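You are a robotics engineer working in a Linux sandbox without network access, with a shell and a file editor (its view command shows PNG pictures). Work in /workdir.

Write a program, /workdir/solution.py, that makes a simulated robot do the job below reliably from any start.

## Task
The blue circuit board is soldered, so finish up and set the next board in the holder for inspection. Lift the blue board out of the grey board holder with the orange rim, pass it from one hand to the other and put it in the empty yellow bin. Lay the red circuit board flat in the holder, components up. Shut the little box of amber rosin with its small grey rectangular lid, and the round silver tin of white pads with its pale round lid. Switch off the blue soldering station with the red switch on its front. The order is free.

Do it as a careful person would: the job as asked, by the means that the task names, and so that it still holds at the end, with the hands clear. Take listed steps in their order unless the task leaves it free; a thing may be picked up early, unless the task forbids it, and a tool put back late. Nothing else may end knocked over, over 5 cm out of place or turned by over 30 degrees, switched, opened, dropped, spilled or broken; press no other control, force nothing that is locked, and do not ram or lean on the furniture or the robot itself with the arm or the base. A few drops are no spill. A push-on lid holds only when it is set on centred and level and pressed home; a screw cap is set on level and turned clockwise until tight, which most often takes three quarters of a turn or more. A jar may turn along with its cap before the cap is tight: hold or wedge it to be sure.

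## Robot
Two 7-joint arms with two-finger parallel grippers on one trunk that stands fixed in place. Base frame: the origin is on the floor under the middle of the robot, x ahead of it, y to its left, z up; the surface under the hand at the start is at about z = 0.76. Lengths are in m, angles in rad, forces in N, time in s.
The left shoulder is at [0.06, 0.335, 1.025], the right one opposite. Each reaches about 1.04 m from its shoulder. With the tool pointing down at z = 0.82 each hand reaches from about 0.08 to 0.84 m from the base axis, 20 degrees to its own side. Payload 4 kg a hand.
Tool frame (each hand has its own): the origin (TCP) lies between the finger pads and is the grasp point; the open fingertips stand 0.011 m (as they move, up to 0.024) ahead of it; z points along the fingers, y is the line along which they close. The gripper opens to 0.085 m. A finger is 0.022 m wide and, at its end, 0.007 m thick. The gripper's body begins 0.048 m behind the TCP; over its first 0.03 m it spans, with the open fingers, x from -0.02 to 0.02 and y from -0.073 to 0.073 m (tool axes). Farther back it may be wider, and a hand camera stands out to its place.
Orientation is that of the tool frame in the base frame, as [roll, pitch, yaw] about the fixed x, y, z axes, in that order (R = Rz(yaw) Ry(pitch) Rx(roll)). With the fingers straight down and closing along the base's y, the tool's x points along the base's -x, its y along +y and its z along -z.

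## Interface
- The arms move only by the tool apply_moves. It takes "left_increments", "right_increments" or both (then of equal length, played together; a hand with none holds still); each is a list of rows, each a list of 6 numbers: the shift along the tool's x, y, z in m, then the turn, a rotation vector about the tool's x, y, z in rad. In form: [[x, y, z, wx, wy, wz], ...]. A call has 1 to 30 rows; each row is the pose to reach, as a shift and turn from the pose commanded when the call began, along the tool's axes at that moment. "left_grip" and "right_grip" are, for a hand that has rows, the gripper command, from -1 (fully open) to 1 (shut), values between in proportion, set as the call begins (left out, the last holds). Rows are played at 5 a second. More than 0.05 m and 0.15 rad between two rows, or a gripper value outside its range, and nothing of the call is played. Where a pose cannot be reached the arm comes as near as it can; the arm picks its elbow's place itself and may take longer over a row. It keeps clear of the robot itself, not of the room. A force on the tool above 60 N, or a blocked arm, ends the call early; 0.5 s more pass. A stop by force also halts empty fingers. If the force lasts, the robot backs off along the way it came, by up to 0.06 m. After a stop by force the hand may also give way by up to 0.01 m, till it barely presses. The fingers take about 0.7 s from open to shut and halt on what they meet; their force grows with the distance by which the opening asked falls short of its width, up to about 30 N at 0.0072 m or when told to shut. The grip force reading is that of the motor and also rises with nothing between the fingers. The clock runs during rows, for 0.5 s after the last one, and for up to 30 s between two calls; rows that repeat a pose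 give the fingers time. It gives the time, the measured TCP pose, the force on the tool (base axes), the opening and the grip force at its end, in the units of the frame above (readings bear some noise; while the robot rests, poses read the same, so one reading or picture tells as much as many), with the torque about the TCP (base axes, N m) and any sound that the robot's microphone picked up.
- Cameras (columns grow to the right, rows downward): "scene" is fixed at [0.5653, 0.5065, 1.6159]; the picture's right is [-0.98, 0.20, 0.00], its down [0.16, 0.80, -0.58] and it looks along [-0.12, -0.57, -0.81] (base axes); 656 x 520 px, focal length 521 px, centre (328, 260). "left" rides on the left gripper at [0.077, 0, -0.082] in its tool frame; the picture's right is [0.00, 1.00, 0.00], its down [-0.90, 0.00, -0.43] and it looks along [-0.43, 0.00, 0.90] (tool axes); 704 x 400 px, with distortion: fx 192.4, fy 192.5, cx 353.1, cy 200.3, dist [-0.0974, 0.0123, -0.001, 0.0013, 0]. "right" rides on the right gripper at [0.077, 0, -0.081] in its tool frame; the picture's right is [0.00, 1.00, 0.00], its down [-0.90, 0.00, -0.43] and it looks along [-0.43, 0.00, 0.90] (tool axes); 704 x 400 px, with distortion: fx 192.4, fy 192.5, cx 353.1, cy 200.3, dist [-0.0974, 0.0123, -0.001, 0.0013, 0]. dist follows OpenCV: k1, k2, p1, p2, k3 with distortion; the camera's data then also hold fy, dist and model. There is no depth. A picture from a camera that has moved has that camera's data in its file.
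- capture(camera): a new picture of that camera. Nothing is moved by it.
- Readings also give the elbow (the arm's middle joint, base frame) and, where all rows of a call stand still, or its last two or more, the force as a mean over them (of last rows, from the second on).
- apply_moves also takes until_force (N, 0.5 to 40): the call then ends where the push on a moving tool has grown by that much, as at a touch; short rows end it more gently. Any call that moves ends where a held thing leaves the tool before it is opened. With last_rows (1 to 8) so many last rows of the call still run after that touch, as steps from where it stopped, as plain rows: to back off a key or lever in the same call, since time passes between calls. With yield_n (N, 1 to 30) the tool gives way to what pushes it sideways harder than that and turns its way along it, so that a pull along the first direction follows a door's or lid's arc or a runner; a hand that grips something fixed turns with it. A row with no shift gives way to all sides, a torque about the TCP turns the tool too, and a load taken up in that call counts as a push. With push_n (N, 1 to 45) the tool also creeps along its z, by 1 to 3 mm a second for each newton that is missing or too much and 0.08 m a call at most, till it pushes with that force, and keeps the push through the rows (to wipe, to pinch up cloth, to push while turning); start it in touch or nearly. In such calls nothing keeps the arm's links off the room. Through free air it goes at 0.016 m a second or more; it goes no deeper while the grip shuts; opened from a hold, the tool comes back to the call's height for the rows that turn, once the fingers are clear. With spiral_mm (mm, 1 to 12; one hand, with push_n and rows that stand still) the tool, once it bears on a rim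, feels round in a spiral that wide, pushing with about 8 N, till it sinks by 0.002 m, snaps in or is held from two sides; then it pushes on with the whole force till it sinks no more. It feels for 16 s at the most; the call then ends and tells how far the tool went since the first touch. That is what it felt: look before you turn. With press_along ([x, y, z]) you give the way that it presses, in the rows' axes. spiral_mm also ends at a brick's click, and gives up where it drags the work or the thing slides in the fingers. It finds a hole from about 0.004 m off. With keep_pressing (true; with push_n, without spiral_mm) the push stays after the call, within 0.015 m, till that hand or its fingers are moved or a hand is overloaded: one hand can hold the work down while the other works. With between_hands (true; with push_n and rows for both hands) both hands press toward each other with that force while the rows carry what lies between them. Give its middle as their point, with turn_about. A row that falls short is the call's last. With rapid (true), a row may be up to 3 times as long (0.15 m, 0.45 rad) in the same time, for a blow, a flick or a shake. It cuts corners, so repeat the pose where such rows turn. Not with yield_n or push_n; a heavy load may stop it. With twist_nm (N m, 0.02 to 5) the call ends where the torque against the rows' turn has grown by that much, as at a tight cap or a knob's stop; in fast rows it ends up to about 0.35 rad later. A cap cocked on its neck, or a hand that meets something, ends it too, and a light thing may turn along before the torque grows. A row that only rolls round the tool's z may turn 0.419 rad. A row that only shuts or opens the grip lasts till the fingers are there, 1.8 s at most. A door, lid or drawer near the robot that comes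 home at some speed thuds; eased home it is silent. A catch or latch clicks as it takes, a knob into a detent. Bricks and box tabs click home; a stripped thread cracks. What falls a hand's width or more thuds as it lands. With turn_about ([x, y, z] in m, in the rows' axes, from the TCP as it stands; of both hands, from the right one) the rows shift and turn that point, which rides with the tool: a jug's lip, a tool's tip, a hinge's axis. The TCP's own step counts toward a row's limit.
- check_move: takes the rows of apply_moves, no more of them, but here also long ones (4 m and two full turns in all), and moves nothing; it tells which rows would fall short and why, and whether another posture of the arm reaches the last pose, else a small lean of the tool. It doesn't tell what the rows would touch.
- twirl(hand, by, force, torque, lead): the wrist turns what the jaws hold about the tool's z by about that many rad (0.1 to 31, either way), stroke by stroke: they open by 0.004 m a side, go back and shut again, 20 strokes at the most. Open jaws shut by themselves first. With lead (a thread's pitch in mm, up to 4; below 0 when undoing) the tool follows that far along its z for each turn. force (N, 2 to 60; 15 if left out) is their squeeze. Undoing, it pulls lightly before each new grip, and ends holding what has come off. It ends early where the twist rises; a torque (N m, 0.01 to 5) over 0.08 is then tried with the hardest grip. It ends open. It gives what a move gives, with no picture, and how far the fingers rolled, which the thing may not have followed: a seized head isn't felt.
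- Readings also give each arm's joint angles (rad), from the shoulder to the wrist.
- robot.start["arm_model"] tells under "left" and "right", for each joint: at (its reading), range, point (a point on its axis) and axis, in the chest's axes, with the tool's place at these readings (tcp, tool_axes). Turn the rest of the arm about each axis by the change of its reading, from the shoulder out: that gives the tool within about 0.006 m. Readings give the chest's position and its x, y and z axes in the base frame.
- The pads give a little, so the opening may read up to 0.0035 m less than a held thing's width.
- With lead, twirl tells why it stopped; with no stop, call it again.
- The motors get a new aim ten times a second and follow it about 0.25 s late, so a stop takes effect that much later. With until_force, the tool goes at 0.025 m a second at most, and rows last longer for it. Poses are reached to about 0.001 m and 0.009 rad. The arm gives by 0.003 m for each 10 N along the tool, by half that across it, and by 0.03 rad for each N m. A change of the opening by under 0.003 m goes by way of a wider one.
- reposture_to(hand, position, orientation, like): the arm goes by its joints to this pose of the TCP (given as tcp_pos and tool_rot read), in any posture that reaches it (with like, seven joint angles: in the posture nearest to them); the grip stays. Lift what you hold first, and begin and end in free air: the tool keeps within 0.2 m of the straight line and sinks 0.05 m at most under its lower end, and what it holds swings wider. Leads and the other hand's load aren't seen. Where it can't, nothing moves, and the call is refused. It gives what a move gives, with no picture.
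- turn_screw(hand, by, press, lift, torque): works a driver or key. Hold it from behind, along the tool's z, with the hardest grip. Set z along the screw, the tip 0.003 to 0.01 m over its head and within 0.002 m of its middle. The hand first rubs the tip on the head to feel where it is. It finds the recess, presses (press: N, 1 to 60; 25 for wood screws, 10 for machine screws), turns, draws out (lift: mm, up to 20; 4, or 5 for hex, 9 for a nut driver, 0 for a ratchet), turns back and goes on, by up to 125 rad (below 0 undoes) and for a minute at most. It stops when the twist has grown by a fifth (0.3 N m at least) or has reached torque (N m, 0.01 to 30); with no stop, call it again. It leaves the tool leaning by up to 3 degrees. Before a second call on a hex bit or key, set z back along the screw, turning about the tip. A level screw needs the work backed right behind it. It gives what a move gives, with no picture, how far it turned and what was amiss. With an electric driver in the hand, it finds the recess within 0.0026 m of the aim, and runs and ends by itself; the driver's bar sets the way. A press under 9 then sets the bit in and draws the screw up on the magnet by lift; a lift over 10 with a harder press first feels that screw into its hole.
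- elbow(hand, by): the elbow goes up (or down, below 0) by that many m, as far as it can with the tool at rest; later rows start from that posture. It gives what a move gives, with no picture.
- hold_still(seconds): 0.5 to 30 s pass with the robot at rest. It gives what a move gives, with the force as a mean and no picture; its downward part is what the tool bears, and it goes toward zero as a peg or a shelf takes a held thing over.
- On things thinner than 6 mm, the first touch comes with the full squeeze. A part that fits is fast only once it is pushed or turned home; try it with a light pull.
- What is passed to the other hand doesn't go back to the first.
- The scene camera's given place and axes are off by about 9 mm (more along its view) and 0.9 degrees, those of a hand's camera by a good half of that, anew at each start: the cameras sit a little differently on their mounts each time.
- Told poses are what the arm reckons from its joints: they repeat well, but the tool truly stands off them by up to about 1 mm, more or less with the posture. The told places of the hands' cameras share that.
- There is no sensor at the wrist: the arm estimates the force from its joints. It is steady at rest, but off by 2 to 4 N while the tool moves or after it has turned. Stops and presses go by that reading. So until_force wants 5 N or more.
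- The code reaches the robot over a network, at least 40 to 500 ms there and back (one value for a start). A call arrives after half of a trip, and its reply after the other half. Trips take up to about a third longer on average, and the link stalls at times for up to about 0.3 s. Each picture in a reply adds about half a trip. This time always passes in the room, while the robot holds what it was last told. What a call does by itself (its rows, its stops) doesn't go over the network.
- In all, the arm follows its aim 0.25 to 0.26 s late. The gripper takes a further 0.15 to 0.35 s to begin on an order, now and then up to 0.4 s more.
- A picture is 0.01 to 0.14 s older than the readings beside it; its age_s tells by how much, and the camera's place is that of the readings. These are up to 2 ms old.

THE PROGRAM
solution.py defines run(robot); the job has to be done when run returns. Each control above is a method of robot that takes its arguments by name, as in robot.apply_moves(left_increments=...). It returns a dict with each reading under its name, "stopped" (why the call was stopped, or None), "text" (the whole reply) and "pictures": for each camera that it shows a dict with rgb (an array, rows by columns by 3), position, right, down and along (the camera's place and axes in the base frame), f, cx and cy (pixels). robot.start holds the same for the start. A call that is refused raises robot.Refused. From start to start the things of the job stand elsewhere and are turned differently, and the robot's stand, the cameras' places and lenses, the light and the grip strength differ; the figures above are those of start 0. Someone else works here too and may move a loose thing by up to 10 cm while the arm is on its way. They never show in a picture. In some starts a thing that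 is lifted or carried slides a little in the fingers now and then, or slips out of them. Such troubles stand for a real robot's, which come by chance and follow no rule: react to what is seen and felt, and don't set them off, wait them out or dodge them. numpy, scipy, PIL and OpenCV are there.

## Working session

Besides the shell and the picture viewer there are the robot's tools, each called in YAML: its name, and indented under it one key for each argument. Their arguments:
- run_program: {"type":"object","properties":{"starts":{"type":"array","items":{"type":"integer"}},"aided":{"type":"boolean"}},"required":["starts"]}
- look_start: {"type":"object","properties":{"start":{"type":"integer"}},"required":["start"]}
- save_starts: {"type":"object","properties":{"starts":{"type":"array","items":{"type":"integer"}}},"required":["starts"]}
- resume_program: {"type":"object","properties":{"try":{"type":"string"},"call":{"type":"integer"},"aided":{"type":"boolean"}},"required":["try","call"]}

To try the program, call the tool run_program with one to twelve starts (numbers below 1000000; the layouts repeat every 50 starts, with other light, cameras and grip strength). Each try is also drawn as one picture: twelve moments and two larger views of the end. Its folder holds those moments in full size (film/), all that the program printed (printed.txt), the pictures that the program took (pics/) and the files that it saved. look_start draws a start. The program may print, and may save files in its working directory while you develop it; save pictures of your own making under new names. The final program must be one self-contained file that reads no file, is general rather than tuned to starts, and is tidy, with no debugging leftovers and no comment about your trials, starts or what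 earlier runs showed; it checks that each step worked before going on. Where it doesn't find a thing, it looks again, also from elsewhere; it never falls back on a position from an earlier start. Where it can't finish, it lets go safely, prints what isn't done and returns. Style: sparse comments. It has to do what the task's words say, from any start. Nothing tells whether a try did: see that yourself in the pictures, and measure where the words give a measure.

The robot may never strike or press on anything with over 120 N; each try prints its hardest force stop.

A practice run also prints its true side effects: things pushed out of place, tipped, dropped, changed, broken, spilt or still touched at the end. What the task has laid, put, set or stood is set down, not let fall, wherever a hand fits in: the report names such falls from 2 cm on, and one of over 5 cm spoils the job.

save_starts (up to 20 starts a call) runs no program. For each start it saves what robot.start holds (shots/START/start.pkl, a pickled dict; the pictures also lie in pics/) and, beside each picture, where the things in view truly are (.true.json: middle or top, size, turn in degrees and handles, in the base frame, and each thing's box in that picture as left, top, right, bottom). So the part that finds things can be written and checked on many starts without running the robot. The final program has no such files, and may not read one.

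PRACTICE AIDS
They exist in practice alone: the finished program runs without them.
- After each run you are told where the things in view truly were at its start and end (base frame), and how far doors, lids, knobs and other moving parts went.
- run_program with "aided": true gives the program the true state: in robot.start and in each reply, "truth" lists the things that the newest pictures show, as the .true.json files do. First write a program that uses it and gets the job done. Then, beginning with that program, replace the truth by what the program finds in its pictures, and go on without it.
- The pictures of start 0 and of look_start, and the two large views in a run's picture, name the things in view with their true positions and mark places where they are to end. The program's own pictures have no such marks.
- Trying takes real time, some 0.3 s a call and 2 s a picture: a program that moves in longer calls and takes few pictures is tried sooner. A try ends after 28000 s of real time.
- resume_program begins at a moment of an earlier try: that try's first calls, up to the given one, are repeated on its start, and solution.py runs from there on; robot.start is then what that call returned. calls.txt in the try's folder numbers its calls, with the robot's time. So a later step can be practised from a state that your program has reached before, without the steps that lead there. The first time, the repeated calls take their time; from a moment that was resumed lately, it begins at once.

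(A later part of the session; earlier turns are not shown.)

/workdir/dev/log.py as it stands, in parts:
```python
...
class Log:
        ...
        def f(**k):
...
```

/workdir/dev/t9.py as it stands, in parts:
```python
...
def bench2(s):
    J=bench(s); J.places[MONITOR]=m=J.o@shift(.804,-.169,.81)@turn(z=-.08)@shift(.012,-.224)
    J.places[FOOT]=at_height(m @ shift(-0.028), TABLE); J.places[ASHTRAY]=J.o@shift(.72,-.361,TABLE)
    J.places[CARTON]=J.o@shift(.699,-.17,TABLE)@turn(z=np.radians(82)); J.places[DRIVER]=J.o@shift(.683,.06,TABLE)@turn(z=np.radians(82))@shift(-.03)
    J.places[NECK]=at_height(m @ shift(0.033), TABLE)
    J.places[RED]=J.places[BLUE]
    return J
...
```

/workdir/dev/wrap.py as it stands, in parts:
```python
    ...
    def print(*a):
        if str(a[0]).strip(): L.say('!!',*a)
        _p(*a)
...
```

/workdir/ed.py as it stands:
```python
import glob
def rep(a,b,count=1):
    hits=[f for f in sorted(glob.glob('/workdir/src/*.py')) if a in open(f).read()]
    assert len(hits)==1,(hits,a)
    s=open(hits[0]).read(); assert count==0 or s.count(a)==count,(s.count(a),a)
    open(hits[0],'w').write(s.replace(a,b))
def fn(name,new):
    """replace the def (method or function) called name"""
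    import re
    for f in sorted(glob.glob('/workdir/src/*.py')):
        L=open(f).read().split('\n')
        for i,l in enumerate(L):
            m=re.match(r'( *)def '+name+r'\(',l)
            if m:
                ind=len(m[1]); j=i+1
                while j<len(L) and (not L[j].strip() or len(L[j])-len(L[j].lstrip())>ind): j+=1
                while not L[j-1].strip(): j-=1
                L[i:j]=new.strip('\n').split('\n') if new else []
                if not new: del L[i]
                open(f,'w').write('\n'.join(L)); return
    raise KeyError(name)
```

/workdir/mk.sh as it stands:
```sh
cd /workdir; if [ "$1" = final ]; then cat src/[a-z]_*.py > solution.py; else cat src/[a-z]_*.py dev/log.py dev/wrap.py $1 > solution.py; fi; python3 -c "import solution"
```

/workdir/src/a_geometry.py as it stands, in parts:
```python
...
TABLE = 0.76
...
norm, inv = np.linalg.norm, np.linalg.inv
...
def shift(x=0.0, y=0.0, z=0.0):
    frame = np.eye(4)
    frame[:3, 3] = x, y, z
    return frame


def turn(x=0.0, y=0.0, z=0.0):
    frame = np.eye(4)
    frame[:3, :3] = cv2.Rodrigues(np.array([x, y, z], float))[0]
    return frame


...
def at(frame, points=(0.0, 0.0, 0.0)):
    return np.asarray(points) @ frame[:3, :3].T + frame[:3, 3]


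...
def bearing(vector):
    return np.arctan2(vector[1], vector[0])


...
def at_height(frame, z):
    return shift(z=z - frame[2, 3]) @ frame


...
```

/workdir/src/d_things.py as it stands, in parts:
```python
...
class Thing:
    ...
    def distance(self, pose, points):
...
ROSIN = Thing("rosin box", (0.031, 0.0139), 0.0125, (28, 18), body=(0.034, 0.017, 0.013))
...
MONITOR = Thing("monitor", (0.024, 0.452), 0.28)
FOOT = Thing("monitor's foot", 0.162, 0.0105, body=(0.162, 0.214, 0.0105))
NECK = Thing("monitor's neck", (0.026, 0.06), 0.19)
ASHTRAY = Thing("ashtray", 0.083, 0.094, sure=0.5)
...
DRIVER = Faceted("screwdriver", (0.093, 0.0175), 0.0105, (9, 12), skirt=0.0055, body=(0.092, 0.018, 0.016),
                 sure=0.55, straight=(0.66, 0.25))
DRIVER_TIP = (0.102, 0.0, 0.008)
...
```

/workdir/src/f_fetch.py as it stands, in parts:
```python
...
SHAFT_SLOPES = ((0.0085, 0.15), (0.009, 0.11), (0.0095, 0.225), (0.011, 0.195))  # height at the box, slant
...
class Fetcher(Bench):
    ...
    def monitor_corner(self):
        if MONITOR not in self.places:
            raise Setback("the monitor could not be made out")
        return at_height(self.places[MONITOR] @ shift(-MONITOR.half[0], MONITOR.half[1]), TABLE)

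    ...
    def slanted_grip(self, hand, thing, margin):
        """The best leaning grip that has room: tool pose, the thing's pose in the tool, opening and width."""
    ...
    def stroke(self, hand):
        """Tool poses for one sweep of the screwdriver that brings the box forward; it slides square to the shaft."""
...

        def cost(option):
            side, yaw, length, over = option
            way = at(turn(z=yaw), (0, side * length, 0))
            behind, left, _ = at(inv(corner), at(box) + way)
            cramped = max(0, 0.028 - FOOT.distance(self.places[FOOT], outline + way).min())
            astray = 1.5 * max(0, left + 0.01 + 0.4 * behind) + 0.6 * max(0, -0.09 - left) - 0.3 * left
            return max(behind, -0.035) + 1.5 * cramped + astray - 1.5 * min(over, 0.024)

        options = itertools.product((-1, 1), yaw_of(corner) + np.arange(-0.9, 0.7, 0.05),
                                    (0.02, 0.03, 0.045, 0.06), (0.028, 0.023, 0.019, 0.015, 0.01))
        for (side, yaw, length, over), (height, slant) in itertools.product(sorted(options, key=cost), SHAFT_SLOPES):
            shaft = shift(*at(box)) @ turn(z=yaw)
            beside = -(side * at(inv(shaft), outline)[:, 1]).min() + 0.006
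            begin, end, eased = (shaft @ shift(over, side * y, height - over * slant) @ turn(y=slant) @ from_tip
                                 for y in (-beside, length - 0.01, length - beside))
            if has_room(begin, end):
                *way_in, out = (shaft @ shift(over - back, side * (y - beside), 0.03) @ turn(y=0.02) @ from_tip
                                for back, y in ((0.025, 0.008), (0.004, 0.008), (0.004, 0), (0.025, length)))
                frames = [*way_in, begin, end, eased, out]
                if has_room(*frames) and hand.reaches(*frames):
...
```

```bash
cd /workdir && cat dev/t9.py; grep "rec rosin box\|rec ashtray\|rec carton" runs/039_start159/log.txt | head -12 | cut -c1-130
```

```text
exec(open('/workdir/dev/off.py').read())
def bench2(s):
    J=bench(s); J.places[MONITOR]=m=J.o@shift(.804,-.169,.81)@turn(z=-.08)@shift(.012,-.224)
    J.places[FOOT]=at_height(m @ shift(-0.028), TABLE); J.places[ASHTRAY]=J.o@shift(.72,-.361,TABLE)
    J.places[CARTON]=J.o@shift(.699,-.17,TABLE)@turn(z=np.radians(82)); J.places[DRIVER]=J.o@shift(.683,.06,TABLE)@turn(z=np.radians(82))@shift(-.03)
    J.places[NECK]=at_height(m @ shift(0.033), TABLE)
    J.places[RED]=J.places[BLUE]
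    return J
def dry(J,h,f):
    M=J.monitor_corner()
    def play(rows,*a,**k): h.aim=rows[-1]
    h.play=play; h.move=lambda g,*a,**k:play([g])
    st=lambda *p:J.skimming(h,M@down((*p,0),PI,-1.15))
    h.aim=shift(z=.008)@backed(J.places[DRIVER]@inv(h.held),.012); J.glide(h,f[0]); h.aim=f[-1]
    for p in ((-0.15, -0.05), (-0.14, 0.04),(0.02, 0.085), (0.07, 0.085),(-.08,.085)): J.glide(h,st(*p)); assert h.reaches(h.aim),p
    J.glide(h,f[0]); J.glide(h,shift(z=.008)@J.places[DRIVER]@inv(h.held))
if __name__=='__main__':
  for s in (5,12,38,30,9,21):
    J=bench2(s); h=J.right; M=J.monitor_corner(); t=time.time()
    def desc(w): return w and 'head %.0f tilt %.2f open %.0f w %.0f'%(np.degrees(bearing(w[0][:,2])),tilt_of(w[0]@FLIP),w[2]*1000,w[3]*1000)
    if at(inv(M)@J.places[ROSIN])[1]<-float(sys.argv[2]): J.places[ASHTRAY]=M@shift(-.058,-.198-float(sys.argv[1]))
    w=J.slanted_grip(h,ROSIN,.003); d=J.slanted_grip(h,DRIVER,.003)
    print(s,at(inv(M)@J.places[ROSIN]).round(3)[:2],desc(w),'| driver',d is not None,'%.1fs'%(time.time()-t))
    if not w:
        h.load,h.held=DRIVER,d[1]@shift(z=.0015); h.readings['right_width']=.0156
        for k in range(10):
            t=time.time()
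            try: f=J.stroke(h)
            except Setback as e: print('   ',e); break
            dry(J,h,f); f=f[2:]
            tp=at(f[1]@h.held,DRIVER_TIP); ax=(f[0]@h.held)[:3,0]; over=(tp-at(J.places[ROSIN]))@ax
            J.places[ROSIN]=shift(*at(f[3]-f[1])+at(J.places[ROSIN]))@turn(z=bearing(ax)); w=J.slanted_grip(h,ROSIN,.006)
            print('    yaw %.0f over %.0f slant %.2f ->'%(np.degrees(bearing(ax)+.08),over*1000,-(f[1]@h.held)[2,0]),at(inv(M)@J.places[ROSIN]).round(3)[:2],'tip',at(inv(M)@f[2]@h.held,DRIVER_TIP).round(3)[:2],desc(w),'%.1fs'%(time.time()-t))
            if w: break
  ## rec rosin box NONE [0.37, 0.44, 0.41, 0.53, 0.5]
  ## rec carton 648.6 -119.1 760.1 yaw 82.1 tilt 0.0  shares [1.0, 0.28, 0.25, 0.56, 0.49]
  ## rec ashtray 669.4 -310.3 760.0 yaw -6.2 tilt 0.0  shares [0.94, 0.17, 0.11, 0.24, 0.26]
  ## rec rosin box NONE [0.39]
  ## rec rosin box 846.9 -297.7 760.0 yaw 83.2 tilt 0.0 ERR -0.1 0.3 0.5 yaw 0.2 truetilt 0 shares [1.0, 0.38, 0.39]
  ## rec ashtray 669.2 -310.5 759.7 yaw -7.6 tilt 0.0  shares [0.91, 0.45, 0.32, 0.36, 0.12]
  ## rec ashtray 670.9 -386.5 759.9 yaw -8.7 tilt 0.0  shares [0.88, 0.26, 0.12, 0.12, 0.49]
  ## rec rosin box NONE None
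  ## rec rosin box 840.3 -328.4 760.0 yaw 78.7 tilt 0.0 ERR 0.3 -0.4 0.5 yaw -0.3 truetilt 0 shares [0.93, 0.36, 0.36]
  ## rec rosin box NONE [0.31]
  ## rec rosin box 840.3 -327.4 760.0 yaw 77.7 tilt 0.0 ERR 0.3 0.6 0.5 yaw -1.3 truetilt 0 shares [0.96, 0.37, 0.31]
  ## rec rosin box NONE None
```

```bash
cd /workdir && cat > /tmp/t.py <<'EOF'
import sys; __name__='x'
exec(open('/workdir/dev/t9.py').read())
out=[]
for s in range(40):
    try: J=bench2(s)
    except Exception as e: print(s,e); continue
    M=J.monitor_corner()
    out.append((s,*at(inv(J.o)@J.places[ROSIN])[:2].round(3),*at(inv(M)@J.places[ROSIN])[:2].round(3)))
for o in sorted(out,key=lambda o:o[1]): print('%d: %.3f %.3f | %.3f %.3f'%o,end=';  ')
EOF
python3 /tmp/t.py
```

```text
1: 0.546 -0.115 | -0.261 0.031;  8: 0.553 -0.232 | -0.245 -0.085;  0: 0.562 -0.375 | -0.225 -0.227;  23: 0.566 -0.192 | -0.235 -0.044;  7: 0.571 -0.350 | -0.218 -0.201;  28: 0.579 -0.170 | -0.224 -0.021;  10: 0.583 -0.192 | -0.218 -0.043;  13: 0.592 -0.425 | -0.191 -0.274;  34: 0.596 -0.419 | -0.187 -0.268;  37: 0.599 -0.162 | -0.205 -0.011;  18: 0.602 -0.157 | -0.202 -0.006;  15: 0.607 -0.192 | -0.195 -0.041;  11: 0.609 -0.171 | -0.194 -0.020;  22: 0.612 -0.425 | -0.171 -0.273;  32: 0.612 -0.341 | -0.178 -0.189;  19: 0.613 -0.413 | -0.171 -0.260;  14: 0.623 -0.204 | -0.178 -0.051;  33: 0.630 -0.332 | -0.160 -0.178;  2: 0.631 -0.250 | -0.166 -0.097;  16: 0.636 -0.295 | -0.157 -0.141;  6: 0.637 -0.407 | -0.147 -0.253;  3: 0.638 -0.139 | -0.168 0.015;  39: 0.643 -0.300 | -0.150 -0.145;  29: 0.661 -0.092 | -0.149 0.063;  4: 0.665 -0.079 | -0.146 0.077;  35: 0.682 -0.095 | -0.128 0.062;  25: 0.696 -0.110 | -0.112 0.048;  20: 0.698 -0.068 | -0.114 0.090;  31: 0.777 -0.205 | -0.024 -0.040;  36: 0.781 -0.171 | -0.023 -0.006;  27: 0.795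 -0.169 | -0.009 -0.003;  17: 0.805 -0.205 | 0.004 -0.038;  26: 0.814 -0.239 | 0.016 -0.071;  24: 0.817 -0.171 | 0.013 -0.003;  12: 0.864 -0.231 | 0.065 -0.059;  5: 0.872 -0.238 | 0.073 -0.065;  38: 0.873 -0.196 | 0.071 -0.023;  21: 0.890 -0.357 | 0.101 -0.183;  9: 0.897 -0.348 | 0.107 -0.173;  30: 0.900 -0.291 | 0.105 -0.116;  
```

```bash
cd /workdir && cat > /tmp/e4.py <<'EOF'
exec(open('/workdir/ed.py').read())
rep("""        def cost(option):
            side, yaw, length, over = option
            way = at(turn(z=yaw), (0, side * length, 0))
            behind, left, _ = at(inv(corner), at(box) + way)
            cramped = max(0, 0.028 - FOOT.distance(self.places[FOOT], outline + way).min())
""","""        def way(side, yaw, length, _):
            return at(turn(z=yaw), (0, side * length, 0))

        def stays_in_reach(option):
            return option[0] > 0 or at(inv(corner), at(box) + way(*option))[1] > -0.125

        def cost(option):
            behind, left, _ = at(inv(corner), at(box) + way(*option))
            cramped = max(0, 0.028 - FOOT.distance(self.places[FOOT], outline + way(*option)).min())
""")
rep("astray - 1.5 * min(over, 0.024)","astray - 1.5 * min(option[3], 0.024)")
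rep("""                                    (0.02, 0.03, 0.045, 0.06), (0.028, 0.023, 0.019, 0.015, 0.01))
        for (side, yaw, length, over), (height, slant) in itertools.product(sorted(options, key=cost), SHAFT_SLOPES):
""","""                                    (0.02, 0.03, 0.045, 0.06), (0.028, 0.023, 0.019, 0.015, 0.01, 0.006, 0.002))
        options = sorted(filter(stays_in_reach, options), key=cost)
        for (side, yaw, length, over), (height, slant) in itertools.product(options, SHAFT_SLOPES):
""")
EOF
python3 /tmp/e4.py; sh mk.sh; cat > dev/t31.py <<'EOF'
import sys; __name__='x'
exec(open('/workdir/dev/t9.py').read())
rng=np.random.default_rng(int(sys.argv[1]))
for s in (9,21):
  for k in range(7):
    J=bench2(s); h=J.right; e=rng.normal(size=3)*(.002,.002,.012)
    m=J.places[MONITOR]=J.places[MONITOR]@shift(-.012,.226)@shift(*e[:2])@turn(z=e[2])@shift(.012,-.226)
    J.places[FOOT]=at_height(m @ shift(-0.028), TABLE); J.places[NECK]=at_height(m @ shift(0.033), TABLE)
    M=J.monitor_corner(); J.places[ASHTRAY]=M@shift(-.058,-.278)
    d=J.slanted_grip(h,DRIVER,.003); h.load,h.held=DRIVER,d[1]@shift(z=.0015); h.readings['right_width']=.0156
    t=time.time()
    try: f=J.stroke(h)[2:]
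    except Setback as x: print(s,(e*1000).round(1),x); continue
    tp=at(f[1]@h.held,DRIVER_TIP); ax=(f[0]@h.held)[:3,0]; over=(tp-at(J.places[ROSIN]))@ax
    print(s,(e*1000).round(1),'yaw %.0f over %.0f slant %.2f'%(np.degrees(bearing(ax)+.08),over*1000,-(f[1]@h.held)[2,0]),at(f[3]-f[1]).round(3),'%.1fs'%(time.time()-t))
EOF
(python3 dev/t31.py 1 > /tmp/o1 & python3 dev/t31.py 2 > /tmp/o2; wait; cat /tmp/o1 /tmp/o2)
```

```text
9 [0.7 1.6 4. ] yaw -11 over 2 slant 0.19 [0.016 0.058 0.   ] 2.4s
9 [-2.6  1.8  5.4] yaw -14 over 6 slant 0.19 [0.01  0.028 0.   ] 3.0s
9 [-1.1  1.2  4.4] yaw -11 over 2 slant 0.22 [0.012 0.043 0.   ] 2.8s
9 [0.6 0.1 6.6] yaw -11 over 6 slant 0.19 [0.016 0.058 0.   ] 1.7s
9 [-1.5 -0.3 -5.8] yaw -9 over 2 slant 0.22 [0.014 0.058 0.   ] 2.2s
9 [ 1.2  0.1 -3.5] yaw -12 over 6 slant 0.19 [0.017 0.058 0.   ] 2.3s
9 [-1.6 -0.5  0.1] yaw -11 over 6 slant 0.19 [0.012 0.043 0.   ] 3.0s
21 [-0.6  2.6 12.1] yaw -16 over 6 slant 0.19 [0.016 0.042 0.   ] 2.7s
21 [-5.4 -3.8 -2.1] yaw -9 over 6 slant 0.19 [0.014 0.058 0.   ] 1.7s
21 [-0.8  0.4  2.6] yaw -14 over 6 slant 0.19 [0.019 0.057 0.   ] 1.9s
21 [ 4.2 -2.2 -4.5] yaw -12 over 15 slant 0.22 [0.017 0.058 0.   ] 1.0s
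21 [4.1 1.3 8. ] yaw -14 over 6 slant 0.22 [0.019 0.057 0.   ] 1.8s
21 [-1.  -3.3  2. ] yaw -11 over 10 slant 0.19 [0.016 0.058 0.   ] 1.3s
21 [ 0.2 -2.5 -8.2] yaw -12 over 10 slant 0.19 [0.017 0.058 0.   ] 1.4s
9 [ 0.4 -1.  -5. ] yaw -9 over 6 slant 0.19 [0.014 0.058 0.   ] 1.5s
9 [-4.9  3.6 13.7] yaw -16 over 6 slant 0.19 [0.007 0.019 0.   ] 3.1s
9 [-0.7  1.5  3.4] yaw -11 over 2 slant 0.22 [0.012 0.043 0.   ] 2.8s
9 [-1.1  2.  -3.7] yaw -12 over 2 slant 0.19 [0.013 0.043 0.   ] 4.0s
9 [-0.7 -1.6  5.5] yaw -11 over 6 slant 0.19 [0.016 0.058 0.   ] 2.7s
9 [-0.2  1.1 -7.3] yaw -12 over 6 slant 0.19 [0.013 0.043 0.   ] 2.2s
9 [ 0.3 -1.8 10.1] yaw -11 over 6 slant 0.19 [0.016 0.058 0.   ] 1.5s
21 [0.4 0.7 4.9] yaw -14 over 6 slant 0.19 [0.019 0.057 0.   ] 1.6s
21 [-2.   1.6 24.7] yaw -16 over 10 slant 0.19 [0.016 0.042 0.   ] 2.3s
21 [ -3.3  -3.5 -18.1] yaw -10 over 10 slant 0.19 [0.015 0.058 0.   ] 1.0s
21 [ 1.7  0.3 12.9] yaw -14 over 10 slant 0.19 [0.019 0.057 0.   ] 1.3s
21 [1.4 0.4 3.4] yaw -14 over 10 slant 0.19 [0.019 0.057 0.   ] 1.4s
21 [ -0.3   1.7 -13.6] yaw -12 over 2 slant 0.22 [0.017 0.057 0.   ] 1.6s
21 [-0.8  0.5 21.6] yaw -13 over 6 slant 0.19 [0.018 0.057 0.   ] 1.7s
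```

```bash
cd /workdir && cat > /tmp/e5.py <<'EOF'
exec(open('/workdir/ed.py').read())
rep("""            return max(behind, -0.035) + 1.5 * cramped + astray - 1.5 * min(option[3], 0.024)
""","""            glancing = 1.5 * max(0, 0.024 - option[3]) + 12 * max(0, 0.01 - option[3])
            return max(behind, -0.035) + 1.5 * cramped + astray + glancing
""")
EOF
python3 /tmp/e5.py; sh mk.sh; (python3 dev/t31.py 1 > /tmp/o1 & python3 dev/t31.py 2 > /tmp/o2; wait; cat /tmp/o1 /tmp/o2 | grep "^9")
```

```text
9 [0.7 1.6 4. ] yaw -14 over 10 slant 0.19 [0.01  0.028 0.   ] 2.8s
9 [-2.6  1.8  5.4] yaw -14 over 10 slant 0.19 [0.006 0.019 0.   ] 2.9s
9 [-1.1  1.2  4.4] yaw -14 over 10 slant 0.19 [0.006 0.019 0.   ] 3.2s
9 [0.6 0.1 6.6] yaw -14 over 10 slant 0.19 [0.01  0.028 0.   ] 2.9s
9 [-1.5 -0.3 -5.8] yaw -12 over 10 slant 0.19 [0.008 0.029 0.   ] 2.6s
9 [ 1.2  0.1 -3.5] yaw -12 over 10 slant 0.19 [0.013 0.043 0.   ] 2.2s
9 [-1.6 -0.5  0.1] yaw -11 over 10 slant 0.19 [0.008 0.029 0.   ] 2.6s
9 [ 0.4 -1.  -5. ] yaw -12 over 10 slant 0.19 [0.008 0.029 0.   ] 2.6s
9 [-4.9  3.6 13.7] yaw -16 over 6 slant 0.19 [0.007 0.019 0.   ] 4.1s
9 [-0.7  1.5  3.4] yaw -14 over 10 slant 0.19 [0.006 0.019 0.   ] 2.8s
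9 [-1.1  2.  -3.7] yaw -15 over 10 slant 0.19 [0.007 0.019 0.   ] 3.2s
9 [-0.7 -1.6  5.5] yaw -11 over 10 slant 0.19 [0.008 0.029 0.   ] 2.5s
9 [-0.2  1.1 -7.3] yaw -12 over 10 slant 0.19 [0.009 0.029 0.   ] 2.4s
9 [ 0.3 -1.8 10.1] yaw -11 over 10 slant 0.19 [0.012 0.043 0.   ] 2.0s
```

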